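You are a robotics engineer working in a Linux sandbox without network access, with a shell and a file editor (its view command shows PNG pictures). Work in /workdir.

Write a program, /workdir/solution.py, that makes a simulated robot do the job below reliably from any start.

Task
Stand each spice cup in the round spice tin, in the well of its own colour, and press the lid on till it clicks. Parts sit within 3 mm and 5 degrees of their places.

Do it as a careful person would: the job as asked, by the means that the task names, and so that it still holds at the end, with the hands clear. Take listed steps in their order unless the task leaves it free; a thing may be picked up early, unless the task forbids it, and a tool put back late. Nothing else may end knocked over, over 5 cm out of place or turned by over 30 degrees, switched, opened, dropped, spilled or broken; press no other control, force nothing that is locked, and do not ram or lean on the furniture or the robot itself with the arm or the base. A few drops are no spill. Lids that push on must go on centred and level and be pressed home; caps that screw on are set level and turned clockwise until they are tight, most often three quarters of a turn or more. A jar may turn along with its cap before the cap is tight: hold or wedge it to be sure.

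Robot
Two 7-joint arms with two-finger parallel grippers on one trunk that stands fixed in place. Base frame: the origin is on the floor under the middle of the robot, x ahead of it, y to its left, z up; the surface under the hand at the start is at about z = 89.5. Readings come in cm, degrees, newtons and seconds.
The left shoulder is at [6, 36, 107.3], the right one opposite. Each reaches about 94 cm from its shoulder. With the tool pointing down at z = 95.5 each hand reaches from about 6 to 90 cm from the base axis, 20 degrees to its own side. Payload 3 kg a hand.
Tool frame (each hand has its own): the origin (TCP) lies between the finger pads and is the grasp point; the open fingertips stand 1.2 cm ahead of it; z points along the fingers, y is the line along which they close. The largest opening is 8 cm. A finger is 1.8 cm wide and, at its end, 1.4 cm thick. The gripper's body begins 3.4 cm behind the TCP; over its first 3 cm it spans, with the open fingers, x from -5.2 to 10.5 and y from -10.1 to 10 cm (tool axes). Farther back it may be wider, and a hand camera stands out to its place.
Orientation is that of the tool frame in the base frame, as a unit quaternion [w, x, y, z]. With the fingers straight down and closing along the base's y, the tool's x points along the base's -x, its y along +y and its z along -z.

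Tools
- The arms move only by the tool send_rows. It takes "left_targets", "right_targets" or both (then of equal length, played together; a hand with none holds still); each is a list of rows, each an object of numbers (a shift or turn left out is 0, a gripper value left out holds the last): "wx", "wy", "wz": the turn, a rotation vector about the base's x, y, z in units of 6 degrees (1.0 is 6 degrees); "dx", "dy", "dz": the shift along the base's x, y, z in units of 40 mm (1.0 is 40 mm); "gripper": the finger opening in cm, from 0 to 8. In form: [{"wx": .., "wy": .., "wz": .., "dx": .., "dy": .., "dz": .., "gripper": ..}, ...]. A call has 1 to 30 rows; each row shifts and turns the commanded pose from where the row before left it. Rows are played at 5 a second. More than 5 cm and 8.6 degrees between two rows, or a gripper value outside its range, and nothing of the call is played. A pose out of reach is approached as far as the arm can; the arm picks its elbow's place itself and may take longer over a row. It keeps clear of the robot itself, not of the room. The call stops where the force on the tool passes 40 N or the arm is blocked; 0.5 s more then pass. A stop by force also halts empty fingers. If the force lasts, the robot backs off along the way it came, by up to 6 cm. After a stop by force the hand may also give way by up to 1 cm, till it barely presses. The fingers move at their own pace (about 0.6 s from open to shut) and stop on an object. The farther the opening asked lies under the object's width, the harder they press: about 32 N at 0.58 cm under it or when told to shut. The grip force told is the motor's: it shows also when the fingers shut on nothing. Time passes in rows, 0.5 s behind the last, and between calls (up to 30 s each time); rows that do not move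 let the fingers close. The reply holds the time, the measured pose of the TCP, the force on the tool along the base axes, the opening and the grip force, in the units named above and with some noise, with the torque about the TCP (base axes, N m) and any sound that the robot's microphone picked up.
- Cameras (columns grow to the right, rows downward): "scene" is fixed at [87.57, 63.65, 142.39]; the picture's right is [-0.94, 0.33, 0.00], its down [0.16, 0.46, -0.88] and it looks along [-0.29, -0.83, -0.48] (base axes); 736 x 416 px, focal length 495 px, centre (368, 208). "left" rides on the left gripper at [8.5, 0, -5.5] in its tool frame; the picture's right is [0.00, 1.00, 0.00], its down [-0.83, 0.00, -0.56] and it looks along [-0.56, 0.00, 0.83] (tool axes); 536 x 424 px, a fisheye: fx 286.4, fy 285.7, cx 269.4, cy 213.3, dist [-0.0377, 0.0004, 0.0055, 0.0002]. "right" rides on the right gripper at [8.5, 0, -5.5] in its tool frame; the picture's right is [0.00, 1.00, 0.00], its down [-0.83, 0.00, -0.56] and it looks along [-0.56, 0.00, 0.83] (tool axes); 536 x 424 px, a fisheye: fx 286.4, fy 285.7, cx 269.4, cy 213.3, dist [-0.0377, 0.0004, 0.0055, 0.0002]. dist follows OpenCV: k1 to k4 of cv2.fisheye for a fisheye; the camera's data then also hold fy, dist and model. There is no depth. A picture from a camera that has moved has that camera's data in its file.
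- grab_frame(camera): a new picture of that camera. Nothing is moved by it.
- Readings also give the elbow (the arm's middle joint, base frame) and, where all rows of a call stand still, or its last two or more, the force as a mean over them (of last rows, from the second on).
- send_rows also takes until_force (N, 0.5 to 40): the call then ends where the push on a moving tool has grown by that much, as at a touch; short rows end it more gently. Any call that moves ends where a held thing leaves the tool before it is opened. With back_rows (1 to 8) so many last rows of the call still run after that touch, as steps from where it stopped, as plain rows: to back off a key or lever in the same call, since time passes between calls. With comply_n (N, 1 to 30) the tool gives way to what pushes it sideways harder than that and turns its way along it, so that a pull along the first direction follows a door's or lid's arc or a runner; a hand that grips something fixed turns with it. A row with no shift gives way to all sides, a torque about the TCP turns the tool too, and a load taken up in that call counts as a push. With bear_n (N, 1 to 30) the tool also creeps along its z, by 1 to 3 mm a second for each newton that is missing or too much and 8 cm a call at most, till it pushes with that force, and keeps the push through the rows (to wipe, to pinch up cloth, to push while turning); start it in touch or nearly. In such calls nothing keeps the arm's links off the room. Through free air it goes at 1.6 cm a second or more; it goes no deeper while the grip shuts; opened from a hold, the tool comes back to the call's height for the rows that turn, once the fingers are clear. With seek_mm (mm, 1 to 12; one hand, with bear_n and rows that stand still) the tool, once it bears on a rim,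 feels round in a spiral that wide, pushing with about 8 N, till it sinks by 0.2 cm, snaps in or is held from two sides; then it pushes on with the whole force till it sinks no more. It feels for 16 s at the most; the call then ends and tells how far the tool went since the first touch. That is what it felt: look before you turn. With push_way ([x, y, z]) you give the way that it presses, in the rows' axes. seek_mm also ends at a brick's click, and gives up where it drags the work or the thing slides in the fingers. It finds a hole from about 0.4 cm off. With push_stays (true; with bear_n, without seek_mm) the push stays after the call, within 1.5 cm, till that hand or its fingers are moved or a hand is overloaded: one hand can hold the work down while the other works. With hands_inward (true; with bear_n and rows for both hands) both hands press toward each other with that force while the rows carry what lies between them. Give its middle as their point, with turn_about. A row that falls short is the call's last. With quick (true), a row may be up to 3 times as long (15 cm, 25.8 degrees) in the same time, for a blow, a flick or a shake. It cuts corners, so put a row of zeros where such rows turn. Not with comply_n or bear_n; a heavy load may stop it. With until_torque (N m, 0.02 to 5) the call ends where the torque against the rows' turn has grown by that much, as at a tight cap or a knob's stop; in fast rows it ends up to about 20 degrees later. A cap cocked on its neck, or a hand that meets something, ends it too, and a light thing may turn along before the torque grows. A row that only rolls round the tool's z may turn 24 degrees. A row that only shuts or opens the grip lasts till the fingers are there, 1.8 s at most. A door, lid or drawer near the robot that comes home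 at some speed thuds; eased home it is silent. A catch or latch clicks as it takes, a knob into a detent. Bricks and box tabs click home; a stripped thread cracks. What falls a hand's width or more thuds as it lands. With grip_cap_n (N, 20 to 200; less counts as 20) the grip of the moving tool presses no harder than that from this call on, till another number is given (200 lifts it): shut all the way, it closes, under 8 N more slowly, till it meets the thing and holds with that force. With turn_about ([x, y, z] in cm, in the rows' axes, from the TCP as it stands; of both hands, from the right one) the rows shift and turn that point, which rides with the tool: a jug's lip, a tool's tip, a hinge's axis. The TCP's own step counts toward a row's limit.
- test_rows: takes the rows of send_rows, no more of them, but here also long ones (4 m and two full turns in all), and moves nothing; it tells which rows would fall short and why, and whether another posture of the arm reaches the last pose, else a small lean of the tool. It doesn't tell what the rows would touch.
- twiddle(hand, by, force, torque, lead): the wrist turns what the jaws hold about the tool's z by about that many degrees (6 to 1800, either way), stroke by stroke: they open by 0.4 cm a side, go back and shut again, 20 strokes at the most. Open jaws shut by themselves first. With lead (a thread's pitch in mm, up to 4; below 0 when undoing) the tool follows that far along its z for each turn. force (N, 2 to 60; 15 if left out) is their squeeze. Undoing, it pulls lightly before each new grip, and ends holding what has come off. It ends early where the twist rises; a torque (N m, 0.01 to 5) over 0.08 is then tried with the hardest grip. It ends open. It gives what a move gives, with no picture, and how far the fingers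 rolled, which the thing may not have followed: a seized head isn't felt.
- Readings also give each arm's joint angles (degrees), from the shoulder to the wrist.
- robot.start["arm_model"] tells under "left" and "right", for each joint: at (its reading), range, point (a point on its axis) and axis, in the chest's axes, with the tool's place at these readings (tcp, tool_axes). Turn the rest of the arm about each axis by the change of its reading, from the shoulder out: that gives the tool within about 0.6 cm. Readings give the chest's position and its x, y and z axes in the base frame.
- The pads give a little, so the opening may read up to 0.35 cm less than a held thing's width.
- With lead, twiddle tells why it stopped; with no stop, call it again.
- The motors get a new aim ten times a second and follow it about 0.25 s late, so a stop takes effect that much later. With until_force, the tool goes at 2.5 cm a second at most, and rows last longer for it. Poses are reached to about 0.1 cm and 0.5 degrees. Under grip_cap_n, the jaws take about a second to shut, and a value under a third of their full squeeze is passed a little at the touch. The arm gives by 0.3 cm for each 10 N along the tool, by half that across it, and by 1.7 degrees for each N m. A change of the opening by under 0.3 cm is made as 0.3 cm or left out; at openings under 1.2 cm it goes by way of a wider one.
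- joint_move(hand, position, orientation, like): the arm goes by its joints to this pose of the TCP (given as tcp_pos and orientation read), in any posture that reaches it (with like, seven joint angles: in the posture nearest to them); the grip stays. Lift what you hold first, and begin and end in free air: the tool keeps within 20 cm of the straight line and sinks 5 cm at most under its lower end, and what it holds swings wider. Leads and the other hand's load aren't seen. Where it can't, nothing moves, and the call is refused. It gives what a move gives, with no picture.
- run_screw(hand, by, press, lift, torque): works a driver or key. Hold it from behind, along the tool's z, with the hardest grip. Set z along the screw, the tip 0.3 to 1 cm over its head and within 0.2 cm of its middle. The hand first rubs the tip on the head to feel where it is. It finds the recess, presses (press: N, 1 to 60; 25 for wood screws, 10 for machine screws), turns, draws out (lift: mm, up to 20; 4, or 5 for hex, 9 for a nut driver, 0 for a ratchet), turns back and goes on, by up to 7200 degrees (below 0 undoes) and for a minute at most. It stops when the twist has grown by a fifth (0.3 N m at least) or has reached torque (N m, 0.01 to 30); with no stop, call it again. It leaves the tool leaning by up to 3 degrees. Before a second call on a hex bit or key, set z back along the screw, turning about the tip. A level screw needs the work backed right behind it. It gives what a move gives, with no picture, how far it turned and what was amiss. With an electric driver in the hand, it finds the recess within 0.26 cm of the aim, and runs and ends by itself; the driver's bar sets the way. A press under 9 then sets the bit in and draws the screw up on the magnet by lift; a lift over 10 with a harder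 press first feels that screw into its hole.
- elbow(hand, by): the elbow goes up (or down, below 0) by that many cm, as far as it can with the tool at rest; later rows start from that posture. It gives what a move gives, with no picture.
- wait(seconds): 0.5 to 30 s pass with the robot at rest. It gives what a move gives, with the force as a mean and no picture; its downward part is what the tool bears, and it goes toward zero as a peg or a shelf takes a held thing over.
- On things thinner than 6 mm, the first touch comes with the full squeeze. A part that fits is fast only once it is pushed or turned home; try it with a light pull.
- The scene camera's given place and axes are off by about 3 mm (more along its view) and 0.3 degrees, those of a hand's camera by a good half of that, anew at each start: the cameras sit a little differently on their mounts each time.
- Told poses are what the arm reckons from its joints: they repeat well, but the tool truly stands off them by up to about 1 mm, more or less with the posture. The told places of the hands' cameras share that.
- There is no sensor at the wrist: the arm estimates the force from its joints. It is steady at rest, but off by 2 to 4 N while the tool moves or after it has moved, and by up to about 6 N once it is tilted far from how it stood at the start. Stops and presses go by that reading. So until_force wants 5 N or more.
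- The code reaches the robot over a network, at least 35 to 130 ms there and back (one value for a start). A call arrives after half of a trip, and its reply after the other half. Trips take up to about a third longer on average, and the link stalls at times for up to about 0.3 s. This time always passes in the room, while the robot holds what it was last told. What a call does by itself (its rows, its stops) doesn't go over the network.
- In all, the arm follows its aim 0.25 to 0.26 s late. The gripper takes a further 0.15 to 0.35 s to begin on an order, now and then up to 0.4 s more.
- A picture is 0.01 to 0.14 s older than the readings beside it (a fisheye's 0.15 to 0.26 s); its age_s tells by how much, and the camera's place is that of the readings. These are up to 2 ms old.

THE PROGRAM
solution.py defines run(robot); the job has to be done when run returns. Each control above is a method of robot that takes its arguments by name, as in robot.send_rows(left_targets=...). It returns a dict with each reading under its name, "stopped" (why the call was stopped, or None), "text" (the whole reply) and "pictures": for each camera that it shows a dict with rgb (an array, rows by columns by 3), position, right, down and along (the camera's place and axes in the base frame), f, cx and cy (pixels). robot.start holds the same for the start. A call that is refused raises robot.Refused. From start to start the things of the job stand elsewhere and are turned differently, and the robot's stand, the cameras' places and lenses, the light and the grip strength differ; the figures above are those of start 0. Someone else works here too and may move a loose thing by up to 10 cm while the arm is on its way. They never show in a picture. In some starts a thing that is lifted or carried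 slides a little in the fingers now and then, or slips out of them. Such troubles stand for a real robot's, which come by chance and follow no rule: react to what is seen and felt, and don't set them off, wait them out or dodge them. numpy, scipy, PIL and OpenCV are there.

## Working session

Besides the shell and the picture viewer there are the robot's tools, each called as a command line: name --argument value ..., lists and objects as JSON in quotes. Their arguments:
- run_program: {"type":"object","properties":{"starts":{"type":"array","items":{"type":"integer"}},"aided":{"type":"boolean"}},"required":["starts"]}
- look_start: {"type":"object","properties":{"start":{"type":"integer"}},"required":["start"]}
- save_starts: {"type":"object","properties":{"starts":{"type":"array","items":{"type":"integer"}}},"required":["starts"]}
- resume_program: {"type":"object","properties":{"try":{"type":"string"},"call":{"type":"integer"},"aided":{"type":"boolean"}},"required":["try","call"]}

Start 0 reads:
clock: 0.0
left_tcp_pos: [55.82, 23.73, 116.54]
left_orientation: [0.0, 0.0, 1.0, 0.0]
left_contact_force: [0.0, 0.0, 0.0]
left_moment: [0.0, 0.0, 0.0]
left_width: 8.01
left_finger_force: 0.0
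left_joint angles: [7.3, -8.8, 6.1, 114.6, 1.0, 74.2, 13.1]
left_elbow: [9.09, 34.7, 139.79]
right_tcp_pos: [62.85, -28.34, 124.59]
right_orientation: [0.0, 0.0, 1.0, 0.0]
right_contact_force: [0.0, 0.0, 0.0]
right_moment: [0.0, 0.0, 0.0]
right_width: 8.01
right_finger_force: 0.0
right_joint angles: [5.1, 3.0, 2.7, 89.0, -0.1, 87.9, 7.8]
right_elbow: [15.8, -34.7, 138.39]
chest position: [-0.01, 0.01, 107.3]
chest axes: [[1.0, 0.0, 0.0], [0.0, 1.0, 0.0], [0.0, 0.0, 1.0]]
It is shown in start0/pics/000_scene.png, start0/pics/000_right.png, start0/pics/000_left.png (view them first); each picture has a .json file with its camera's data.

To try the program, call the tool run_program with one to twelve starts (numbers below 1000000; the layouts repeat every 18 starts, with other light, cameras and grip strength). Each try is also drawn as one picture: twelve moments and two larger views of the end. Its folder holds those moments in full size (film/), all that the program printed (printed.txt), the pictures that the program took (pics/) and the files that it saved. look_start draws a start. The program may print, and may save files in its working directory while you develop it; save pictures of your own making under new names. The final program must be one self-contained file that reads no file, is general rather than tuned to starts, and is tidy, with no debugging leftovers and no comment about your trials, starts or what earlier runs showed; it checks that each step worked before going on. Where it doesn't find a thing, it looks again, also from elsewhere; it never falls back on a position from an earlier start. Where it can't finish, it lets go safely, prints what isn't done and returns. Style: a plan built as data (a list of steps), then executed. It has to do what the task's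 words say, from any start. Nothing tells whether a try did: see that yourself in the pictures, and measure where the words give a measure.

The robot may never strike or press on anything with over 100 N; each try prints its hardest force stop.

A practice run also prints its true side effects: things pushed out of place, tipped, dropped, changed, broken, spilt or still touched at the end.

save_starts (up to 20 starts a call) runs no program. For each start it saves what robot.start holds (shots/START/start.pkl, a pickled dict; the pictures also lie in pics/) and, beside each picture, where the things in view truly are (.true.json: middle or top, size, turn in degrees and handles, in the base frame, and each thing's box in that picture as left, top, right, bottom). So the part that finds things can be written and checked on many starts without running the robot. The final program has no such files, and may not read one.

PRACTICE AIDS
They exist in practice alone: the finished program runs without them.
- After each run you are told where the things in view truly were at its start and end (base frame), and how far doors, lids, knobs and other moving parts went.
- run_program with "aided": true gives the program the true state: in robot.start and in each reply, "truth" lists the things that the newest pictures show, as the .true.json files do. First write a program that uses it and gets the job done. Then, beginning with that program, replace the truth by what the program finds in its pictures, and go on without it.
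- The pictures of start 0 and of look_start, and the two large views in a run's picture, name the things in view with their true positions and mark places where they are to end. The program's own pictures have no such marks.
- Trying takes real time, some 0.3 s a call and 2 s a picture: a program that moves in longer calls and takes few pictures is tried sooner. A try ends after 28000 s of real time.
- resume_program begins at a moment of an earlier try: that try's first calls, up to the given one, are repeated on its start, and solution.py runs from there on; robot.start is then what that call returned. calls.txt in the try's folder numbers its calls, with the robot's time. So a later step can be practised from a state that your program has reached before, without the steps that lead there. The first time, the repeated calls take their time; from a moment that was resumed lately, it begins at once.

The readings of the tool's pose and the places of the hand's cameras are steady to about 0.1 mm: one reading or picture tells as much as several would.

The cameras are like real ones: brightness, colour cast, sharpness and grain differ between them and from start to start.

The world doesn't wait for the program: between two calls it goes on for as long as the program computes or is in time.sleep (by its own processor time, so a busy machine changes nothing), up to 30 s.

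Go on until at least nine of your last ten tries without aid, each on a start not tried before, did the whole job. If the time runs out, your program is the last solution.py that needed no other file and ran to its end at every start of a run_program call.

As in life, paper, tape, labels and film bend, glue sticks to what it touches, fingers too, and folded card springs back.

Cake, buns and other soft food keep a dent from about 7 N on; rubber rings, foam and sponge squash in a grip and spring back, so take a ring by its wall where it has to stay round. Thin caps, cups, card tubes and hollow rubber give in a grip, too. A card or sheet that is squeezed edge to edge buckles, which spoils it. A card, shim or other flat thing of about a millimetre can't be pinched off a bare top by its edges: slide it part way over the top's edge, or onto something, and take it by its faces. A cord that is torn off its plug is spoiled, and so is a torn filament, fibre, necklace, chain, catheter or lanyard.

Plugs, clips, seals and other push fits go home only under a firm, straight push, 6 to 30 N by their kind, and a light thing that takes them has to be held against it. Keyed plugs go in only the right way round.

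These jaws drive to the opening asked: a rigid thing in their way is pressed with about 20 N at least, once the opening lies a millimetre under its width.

```bash
cd /workdir; ls -laR . | head -50; for f in start0/pics/*.json; do echo $f; cat $f; echo; done; nproc; python3 -c "import cv2, scipy, numpy; print(cv2.__version__, scipy.__version__, numpy.__version__)"
```

```text
.:
total 16
drwxr-xr-x  4 agent agent 4096 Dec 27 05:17 .
drwxr-xr-x 22 root  root  4096 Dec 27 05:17 ..
drwxr-xr-x  2 agent agent 4096 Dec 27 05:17 pics
drwxr-xr-x  3 agent agent 4096 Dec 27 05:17 start0

./pics:
total 8
drwxr-xr-x 2 agent agent 4096 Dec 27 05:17 .
drwxr-xr-x 4 agent agent 4096 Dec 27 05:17 ..

./start0:
total 12
drwxr-xr-x 3 agent agent 4096 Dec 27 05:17 .
drwxr-xr-x 4 agent agent 4096 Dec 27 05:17 ..
drwxr-xr-x 2 agent agent 4096 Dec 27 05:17 pics

./start0/pics:
total 1116
drwxr-xr-x 2 agent agent   4096 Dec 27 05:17 .
drwxr-xr-x 3 agent agent   4096 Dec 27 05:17 ..
-rw-r--r-- 1 agent agent    270 Jan  1  1970 000_left.json
-rw-r--r-- 1 agent agent 338351 Jan  1  1970 000_left.png
-rw-r--r-- 1 agent agent    272 Jan  1  1970 000_right.json
-rw-r--r-- 1 agent agent 332654 Jan  1  1970 000_right.png
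-rw-r--r-- 1 agent agent    196 Jan  1  1970 000_scene.json
-rw-r--r-- 1 agent agent 445932 Jan  1  1970 000_scene.png
start0/pics/000_left.json
{"position": [47.34, 23.7, 122.05], "right": [-0.0016, 1.0, -0.0013], "down": [0.8281, 0.0021, 0.5607], "along": [0.5607, -0.0001, -0.8281], "f": 286.4, "cx": 269.4, "cy": 213.3, "fy": 285.7, "dist": [-0.0377, 0.0004, 0.0055, 0.0002], "model": "fisheye", "age_s": 0.225}
start0/pics/000_right.json
{"position": [54.33, -28.35, 130.12], "right": [-0.0011, 1.0, -0.0011], "down": [0.8276, 0.0015, 0.5613], "along": [0.5613, -0.0002, -0.8276], "f": 286.4, "cx": 269.4, "cy": 213.3, "fy": 285.7, "dist": [-0.0377, 0.0004, 0.0055, 0.0002], "model": "fisheye", "age_s": 0.214}
start0/pics/000_scene.json
{"position": [87.57, 63.65, 142.39], "right": [-0.9445, 0.3284, 0.0], "down": [0.1589, 0.4569, -0.8752], "along": [-0.2874, -0.8267, -0.4837], "f": 495.4, "cx": 368.0, "cy": 208.0, "age_s": 0.129}
2
4.12.0 1.16.1 2.3.5
```

View /workdir/start0/pics/000_scene.png

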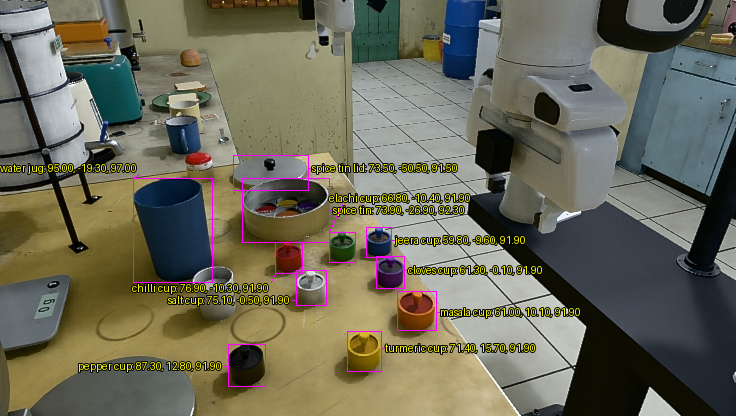

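View /workdir/start0/pics/000_right.png

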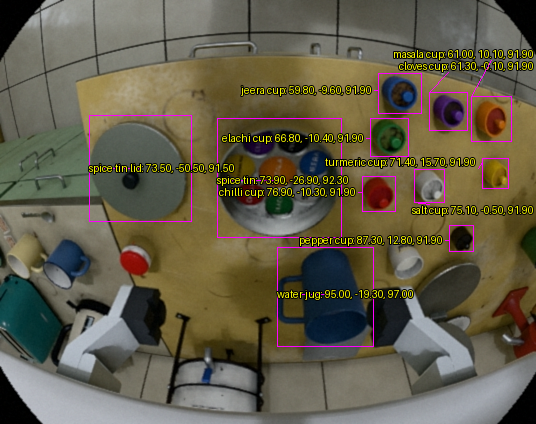

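View /workdir/start0/pics/000_left.png

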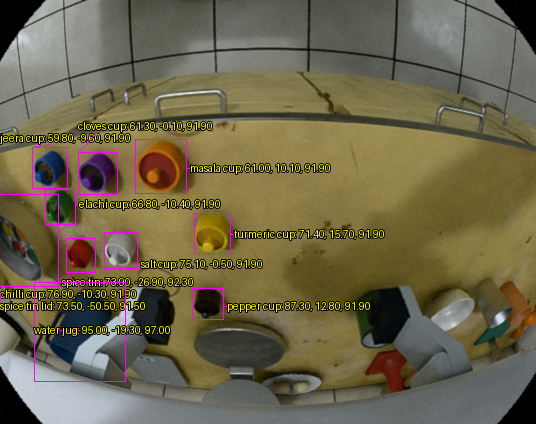

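save_starts --starts '[0,1,2,3,4,5,6,7,8,9,10,11,12,13,14,15,16,17]'

```text
shots/0: start.pkl, pics/000_scene.true.json, pics/000_right.true.json, pics/000_left.true.json
shots/1: start.pkl, pics/000_scene.true.json, pics/000_right.true.json, pics/000_left.true.json
shots/2: start.pkl, pics/000_scene.true.json, pics/000_right.true.json, pics/000_left.true.json
shots/3: start.pkl, pics/000_scene.true.json, pics/000_right.true.json, pics/000_left.true.json
shots/4: start.pkl, pics/000_scene.true.json, pics/000_right.true.json, pics/000_left.true.json
shots/5: start.pkl, pics/000_scene.true.json, pics/000_right.true.json, pics/000_left.true.json
shots/6: start.pkl, pics/000_scene.true.json, pics/000_right.true.json, pics/000_left.true.json
shots/7: start.pkl, pics/000_scene.true.json, pics/000_right.true.json, pics/000_left.true.json
shots/8: start.pkl, pics/000_scene.true.json, pics/000_right.true.json, pics/000_left.true.json
shots/9: start.pkl, pics/000_scene.true.json, pics/000_right.true.json, pics/000_left.true.json
shots/10: start.pkl, pics/000_scene.true.json, pics/000_right.true.json, pics/000_left.true.json
shots/11: start.pkl, pics/000_scene.true.json, pics/000_right.true.json, pics/000_left.true.json
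shots/12: start.pkl, pics/000_scene.true.json, pics/000_right.true.json, pics/000_left.true.json
shots/13: start.pkl, pics/000_scene.true.json, pics/000_right.true.json, pics/000_left.true.json
shots/14: start.pkl, pics/000_scene.true.json, pics/000_right.true.json, pics/000_left.true.json
shots/15: start.pkl, pics/000_scene.true.json, pics/000_right.true.json, pics/000_left.true.json
shots/16: start.pkl, pics/000_scene.true.json, pics/000_right.true.json, pics/000_left.true.json
shots/17: start.pkl, pics/000_scene.true.json, pics/000_right.true.json, pics/000_left.true.json
```

```bash
cd /workdir; ls -R shots/0; cat shots/0/pics/000_scene.true.json; echo; python3 -c "
import pickle
s=pickle.load(open('shots/0/start.pkl','rb'))
for k,v in s.items():
    if k=='pictures':
        for c,p in v.items(): print(c,{a:(b if a!='rgb' else b.shape) for a,b in p.items()})
    else: print(k,v)
"
```

```text
shots/0:
pics
start.pkl

shots/0/pics:
000_left.json
000_left.png
000_left.true.json
000_right.json
000_right.png
000_right.true.json
000_scene.json
000_scene.png
000_scene.true.json
{"time_s": 0.0, "things": [{"name": "spice tin", "centre": [73.9, -26.9, 92.3], "size": [17.5, 17.5, 5.6], "yaw": 170.0, "tilt": 0, "foot_top_z": [89.5, 95.1], "box": [242, 178, 329, 242]}, {"name": "turmeric cup", "centre": [71.4, 15.7, 91.9], "size": [4.7, 4.7, 4.9], "yaw": 108.0, "tilt": 0, "foot_top_z": [89.5, 94.4], "box": [347, 331, 381, 371]}, {"name": "chilli cup", "centre": [76.9, -10.3, 91.9], "size": [4.7, 4.7, 4.9], "yaw": -35.0, "tilt": 0, "foot_top_z": [89.5, 94.4], "box": [275, 242, 302, 273]}, {"name": "elachi cup", "centre": [66.8, -10.4, 91.9], "size": [4.7, 4.7, 4.9], "yaw": 87.0, "tilt": 0, "foot_top_z": [89.5, 94.4], "box": [329, 232, 355, 262]}, {"name": "salt cup", "centre":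 [75.1, -0.5, 91.9], "size": [4.7, 4.7, 4.9], "yaw": 48.0, "tilt": 0, "foot_top_z": [89.5, 94.4], "box": [296, 270, 326, 305]}, {"name": "jeera cup", "centre": [59.8, -9.6, 91.9], "size": [4.7, 4.7, 4.9], "yaw": -163.0, "tilt": 0, "foot_top_z": [89.5, 94.4], "box": [366, 227, 391, 257]}, {"name": "pepper cup", "centre": [87.3, 12.8, 91.9], "size": [4.7, 4.7, 4.9], "yaw": -55.0, "tilt": 0, "foot_top_z": [89.5, 94.4], "box": [228, 344, 265, 386]}, {"name": "cloves cup", "centre": [61.3, -0.1, 91.9], "size": [4.7, 4.7, 4.9], "yaw": -108.0, "tilt": 0, "foot_top_z": [89.5, 94.4], "box": [376, 256, 404, 288]}, {"name": "masala cup", "centre": [61.0, 10.1, 91.9], "size": [5.8, 5.8, 4.9], "yaw": -82.0, "tilt": 0, "foot_top_z": [89.5, 94.4], "box": [397, 291, 436, 330]}, {"name": "spice tin lid", "centre": [73.5, -50.5, 91.5], "size": [18.3, 18.3, 4.0], "yaw": 18.0, "tilt": 0, "foot_top_z": [89.5, 93.5], "box": [233, 155, 308, 190]}, {"name": "water jug", "centre": [95.0, -19.3, 97.0], "size": [15.6, 10.7, 15.0], "yaw": 90.0, "tilt": 0, "foot_top_z": [89.5, 104.5], "handles": [[95.0, -26.3, 97.0]], "box": [133, 178, 212, 282]}]}
stopped None
text clock: 0.0
left_tcp_pos: [55.82, 23.73, 116.54]
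left_orientation: [0.0, 0.0, 1.0, 0.0]
left_contact_force: [0.0, 0.0, 0.0]
left_moment: [0.0, 0.0, 0.0]
left_width: 8.01
left_finger_force: 0.0
left_joint angles: [7.3, -8.8, 6.1, 114.6, 1.0, 74.2, 13.1]
left_elbow: [9.09, 34.7, 139.79]
right_tcp_pos: [62.85, -28.34, 124.59]
right_orientation: [0.0, 0.0, 1.0, 0.0]
right_contact_force: [0.0, 0.0, 0.0]
right_moment: [0.0, 0.0, 0.0]
right_width: 8.01
right_finger_force: 0.0
right_joint angles: [5.1, 3.0, 2.7, 89.0, -0.1, 87.9, 7.8]
right_elbow: [15.8, -34.7, 138.39]
chest position: [-0.01, 0.01, 107.3]
chest axes: [[1.0, 0.0, 0.0], [0.0, 1.0, 0.0], [0.0, 0.0, 1.0]]
clock 0.0
left_tcp_pos [55.82, 23.73, 116.54]
left_orientation [0.0, 0.0, 1.0, 0.0]
left_contact_force [0.0, 0.0, 0.0]
left_moment [0.0, 0.0, 0.0]
left_width 8.01
left_finger_force 0.0
left_joint angles [7.3, -8.8, 6.1, 114.6, 1.0, 74.2, 13.1]
left_elbow [9.09, 34.7, 139.79]
right_tcp_pos [62.85, -28.34, 124.59]
right_orientation [0.0, 0.0, 1.0, 0.0]
right_contact_force [0.0, 0.0, 0.0]
right_moment [0.0, 0.0, 0.0]
right_width 8.01
right_finger_force 0.0
right_joint angles [5.1, 3.0, 2.7, 89.0, -0.1, 87.9, 7.8]
right_elbow [15.8, -34.7, 138.39]
chest position [-0.01, 0.01, 107.3]
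chest axes [[1.0, 0.0, 0.0], [0.0, 1.0, 0.0], [0.0, 0.0, 1.0]]
scene {'position': array([ 87.57,  63.65, 142.39]), 'right': array([-0.9445,  0.3284,  0.    ]), 'down': array([ 0.1589,  0.4569, -0.8752]), 'along': array([-0.2874, -0.8267, -0.4837]), 'f': 495.4, 'cx': 368.0, 'cy': 208.0, 'age_s': 0.129, 'rgb': (416, 736, 3)}
right {'position': array([ 54.33, -28.35, 130.12]), 'right': array([-0.0011,  1.    , -0.0011]), 'down': array([0.8276, 0.0015, 0.5613]), 'along': array([ 5.613e-01, -2.000e-04, -8.276e-01]), 'f': 286.4, 'cx': 269.4, 'cy': 213.3, 'fy': 285.7, 'dist': array([-0.0377,  0.0004,  0.0055,  0.0002]), 'model': 'fisheye', 'age_s': 0.214, 'rgb': (424, 536, 3)}
left {'position': array([ 47.34,  23.7 , 122.05]), 'right': array([-0.0016,  1.    , -0.0013]), 'down': array([0.8281, 0.0021, 0.5607]), 'along': array([ 5.607e-01, -1.000e-04, -8.281e-01]), 'f': 286.4, 'cx': 269.4, 'cy': 213.3, 'fy': 285.7, 'dist': array([-0.0377,  0.0004,  0.0055,  0.0002]), 'model': 'fisheye', 'age_s': 0.225, 'rgb': (424, 536, 3)}
arm_model {'left': {'at': [7.35, -8.83, 6.05, 114.61, 0.99, 74.21, 13.08], 'range': [[-164.0, 164.0], [-99.0, 99.0], [-164.0, 164.0], [6.0, 174.0], [-164.0, 164.0], [-33.0, 179.0], [-209.0, 119.0]], 'point': [[6.0, 36.0, 0.0], [6.0, 36.0, 0.0], [1.19, 36.62, 31.23], [9.12, 34.72, 32.48], [47.27, 25.72, 29.95], [47.27, 25.72, 29.95], [55.83, 23.73, 19.24]], 'axis': [[0.0, 0.0, -1.0], [0.1278, 0.9918, 0.0], [0.1522, -0.0196, -0.9882], [0.2305, 0.9729, 0.0162], [-0.9372, 0.2175, 0.2728], [0.226, 0.9741, -0.0004], [0.0008, 0.0002, 1.0]], 'slides': [False, False, False, False, False, False, False], 'tcp': [55.82, 23.73, 9.24], 'tool_axes': [[-1.0, -0.0003, 0.0008], [-0.0003, 1.0, -0.0002], [-0.0008, -0.0002, -1.0]]}, 'right': {'at': [5.11, 3.02, 2.68, 89.03, -0.14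, 87.94, 7.79], 'range': [[-164.0, 164.0], [-99.0, 99.0], [-164.0, 164.0], [6.0, 174.0], [-164.0, 164.0], [-33.0, 179.0], [-209.0, 119.0]], 'point': [[6.0, -36.0, 0.0], [6.0, -36.0, 0.0], [7.66, -35.85, 31.56], [15.82, -34.74, 31.12], [54.14, -29.52, 37.99], [54.14, -29.52, 37.99], [62.86, -28.32, 27.3]], 'axis': [[0.0, 0.0, 1.0], [-0.0891, 0.996, 0.0], [0.0525, 0.0047, 0.9986], [-0.1354, 0.9908, 0.0025], [0.9901, 0.1354, -0.0357], [-0.1355, 0.9908, 0.0], [0.0003, 0.0, -1.0]], 'slides': [False, False, False, False, False, False, False], 'tcp': [62.86, -28.32, 17.3], 'tool_axes': [[-1.0, 0.0001, -0.0003], [0.0001, 1.0, 0.0], [0.0003, 0.0, -1.0]]}}
```

```bash
cd /workdir; mkdir -p view; cat > dump.py <<'E'
import pickle, json, glob, sys, numpy as np
from PIL import Image
for i in range(18):
    s=pickle.load(open(f'shots/{i}/start.pkl','rb'))
    th={}
    for c in ['scene','left','right']:
        for t in json.load(open(f'shots/{i}/pics/000_{c}.true.json'))['things']:
            th.setdefault(t['name'],t).setdefault('cams',[]).append(c[0])
    print('==',i,s['left_tcp_pos'],s['right_tcp_pos'],s['chest position'],s['pictures']['scene']['position'],s['pictures']['scene']['f'], s['left_orientation'], s['right_orientation'])
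    for n,t in th.items(): print('   ',n,t['centre'],t['size'],t['yaw'],t['foot_top_z'],''.join(t['cams']))
E
python3 dump.py
```

```text
== 0 [55.82, 23.73, 116.54] [62.85, -28.34, 124.59] [-0.01, 0.01, 107.3] [ 87.57  63.65 142.39] 495.4 [0.0, 0.0, 1.0, 0.0] [0.0, 0.0, 1.0, 0.0]
    spice tin [73.9, -26.9, 92.3] [17.5, 17.5, 5.6] 170.0 [89.5, 95.1] slr
    turmeric cup [71.4, 15.7, 91.9] [4.7, 4.7, 4.9] 108.0 [89.5, 94.4] slr
    chilli cup [76.9, -10.3, 91.9] [4.7, 4.7, 4.9] -35.0 [89.5, 94.4] slr
    elachi cup [66.8, -10.4, 91.9] [4.7, 4.7, 4.9] 87.0 [89.5, 94.4] slr
    salt cup [75.1, -0.5, 91.9] [4.7, 4.7, 4.9] 48.0 [89.5, 94.4] slr
    jeera cup [59.8, -9.6, 91.9] [4.7, 4.7, 4.9] -163.0 [89.5, 94.4] slr
    pepper cup [87.3, 12.8, 91.9] [4.7, 4.7, 4.9] -55.0 [89.5, 94.4] slr
    cloves cup [61.3, -0.1, 91.9] [4.7, 4.7, 4.9] -108.0 [89.5, 94.4] slr
    masala cup [61.0, 10.1, 91.9] [5.8, 5.8, 4.9] -82.0 [89.5, 94.4] slr
    spice tin lid [73.5, -50.5, 91.5] [18.3, 18.3, 4.0] 18.0 [89.5, 93.5] slr
    water jug [95.0, -19.3, 97.0] [15.6, 10.7, 15.0] 90.0 [89.5, 104.5] slr
== 1 [58.87, 27.13, 117.6] [60.78, -23.26, 115.88] [0.0, 0.02, 107.3] [ 23.47 -90.79 138.41] 521.8 [0.0, 0.001, 1.0, -0.001] [0.0, -0.001, 1.0, 0.0]
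    spice tin [62.0, -22.2, 92.3] [17.5, 17.5, 5.6] 0.0 [89.5, 95.1] slr
    turmeric cup [54.4, -2.9, 91.9] [4.7, 4.7, 4.9] -141.0 [89.5, 94.4] slr
    chilli cup [78.8, -7.1, 91.9] [4.7, 4.7, 4.9] -65.0 [89.5, 94.4] slr
    elachi cup [57.9, 18.8, 91.9] [4.7, 4.7, 4.9] -121.0 [89.5, 94.4] slr
    salt cup [61.2, 8.8, 91.9] [4.7, 4.7, 4.9] -102.0 [89.5, 94.4] slr
    jeera cup [62.4, -6.4, 91.9] [4.7, 4.7, 4.9] -107.0 [89.5, 94.4] slr
    pepper cup [70.8, 0.9, 91.9] [4.7, 4.7, 4.9] 68.0 [89.5, 94.4] slr
    cloves cup [70.3, -8.3, 91.9] [4.7, 4.7, 4.9] 39.0 [89.5, 94.4] slr
    masala cup [73.6, 19.9, 91.9] [5.8, 5.8, 4.9] -91.0 [89.5, 94.4] slr
    spice tin lid [66.3, -45.1, 91.5] [18.3, 18.3, 4.0] 102.0 [89.5, 93.5] slr
    water jug [90.0, -14.3, 97.0] [15.6, 10.7, 15.0] 90.0 [89.5, 104.5] slrTraceback (most recent call last):
  File "/workdir/dump.py", line 10, in <module>
    for n,t in th.items(): print('   ',n,t['centre'],t['size'],t['yaw'],t['foot_top_z'],''.join(t['cams']))
                                                     ~^^^^^^^^
KeyError: 'size'
```

```bash
cd /workdir; cat > mont.py <<'E'
import pickle, numpy as np
from PIL import Image
for g in range(6):
    rows=[]
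    for i in range(g*3,g*3+3):
        s=pickle.load(open(f'shots/{i}/start.pkl','rb'))
        p=s['pictures']
        sc=np.zeros((424,p['scene']['rgb'].shape[1],3),np.uint8); sc[:416]=p['scene']['rgb']
        rows.append(np.hstack([sc,p['right']['rgb'],p['left']['rgb']]))
    Image.fromarray(np.vstack(rows)).save(f'view/m{g}.png')
E
python3 mont.py
```

```text
(no output)
```

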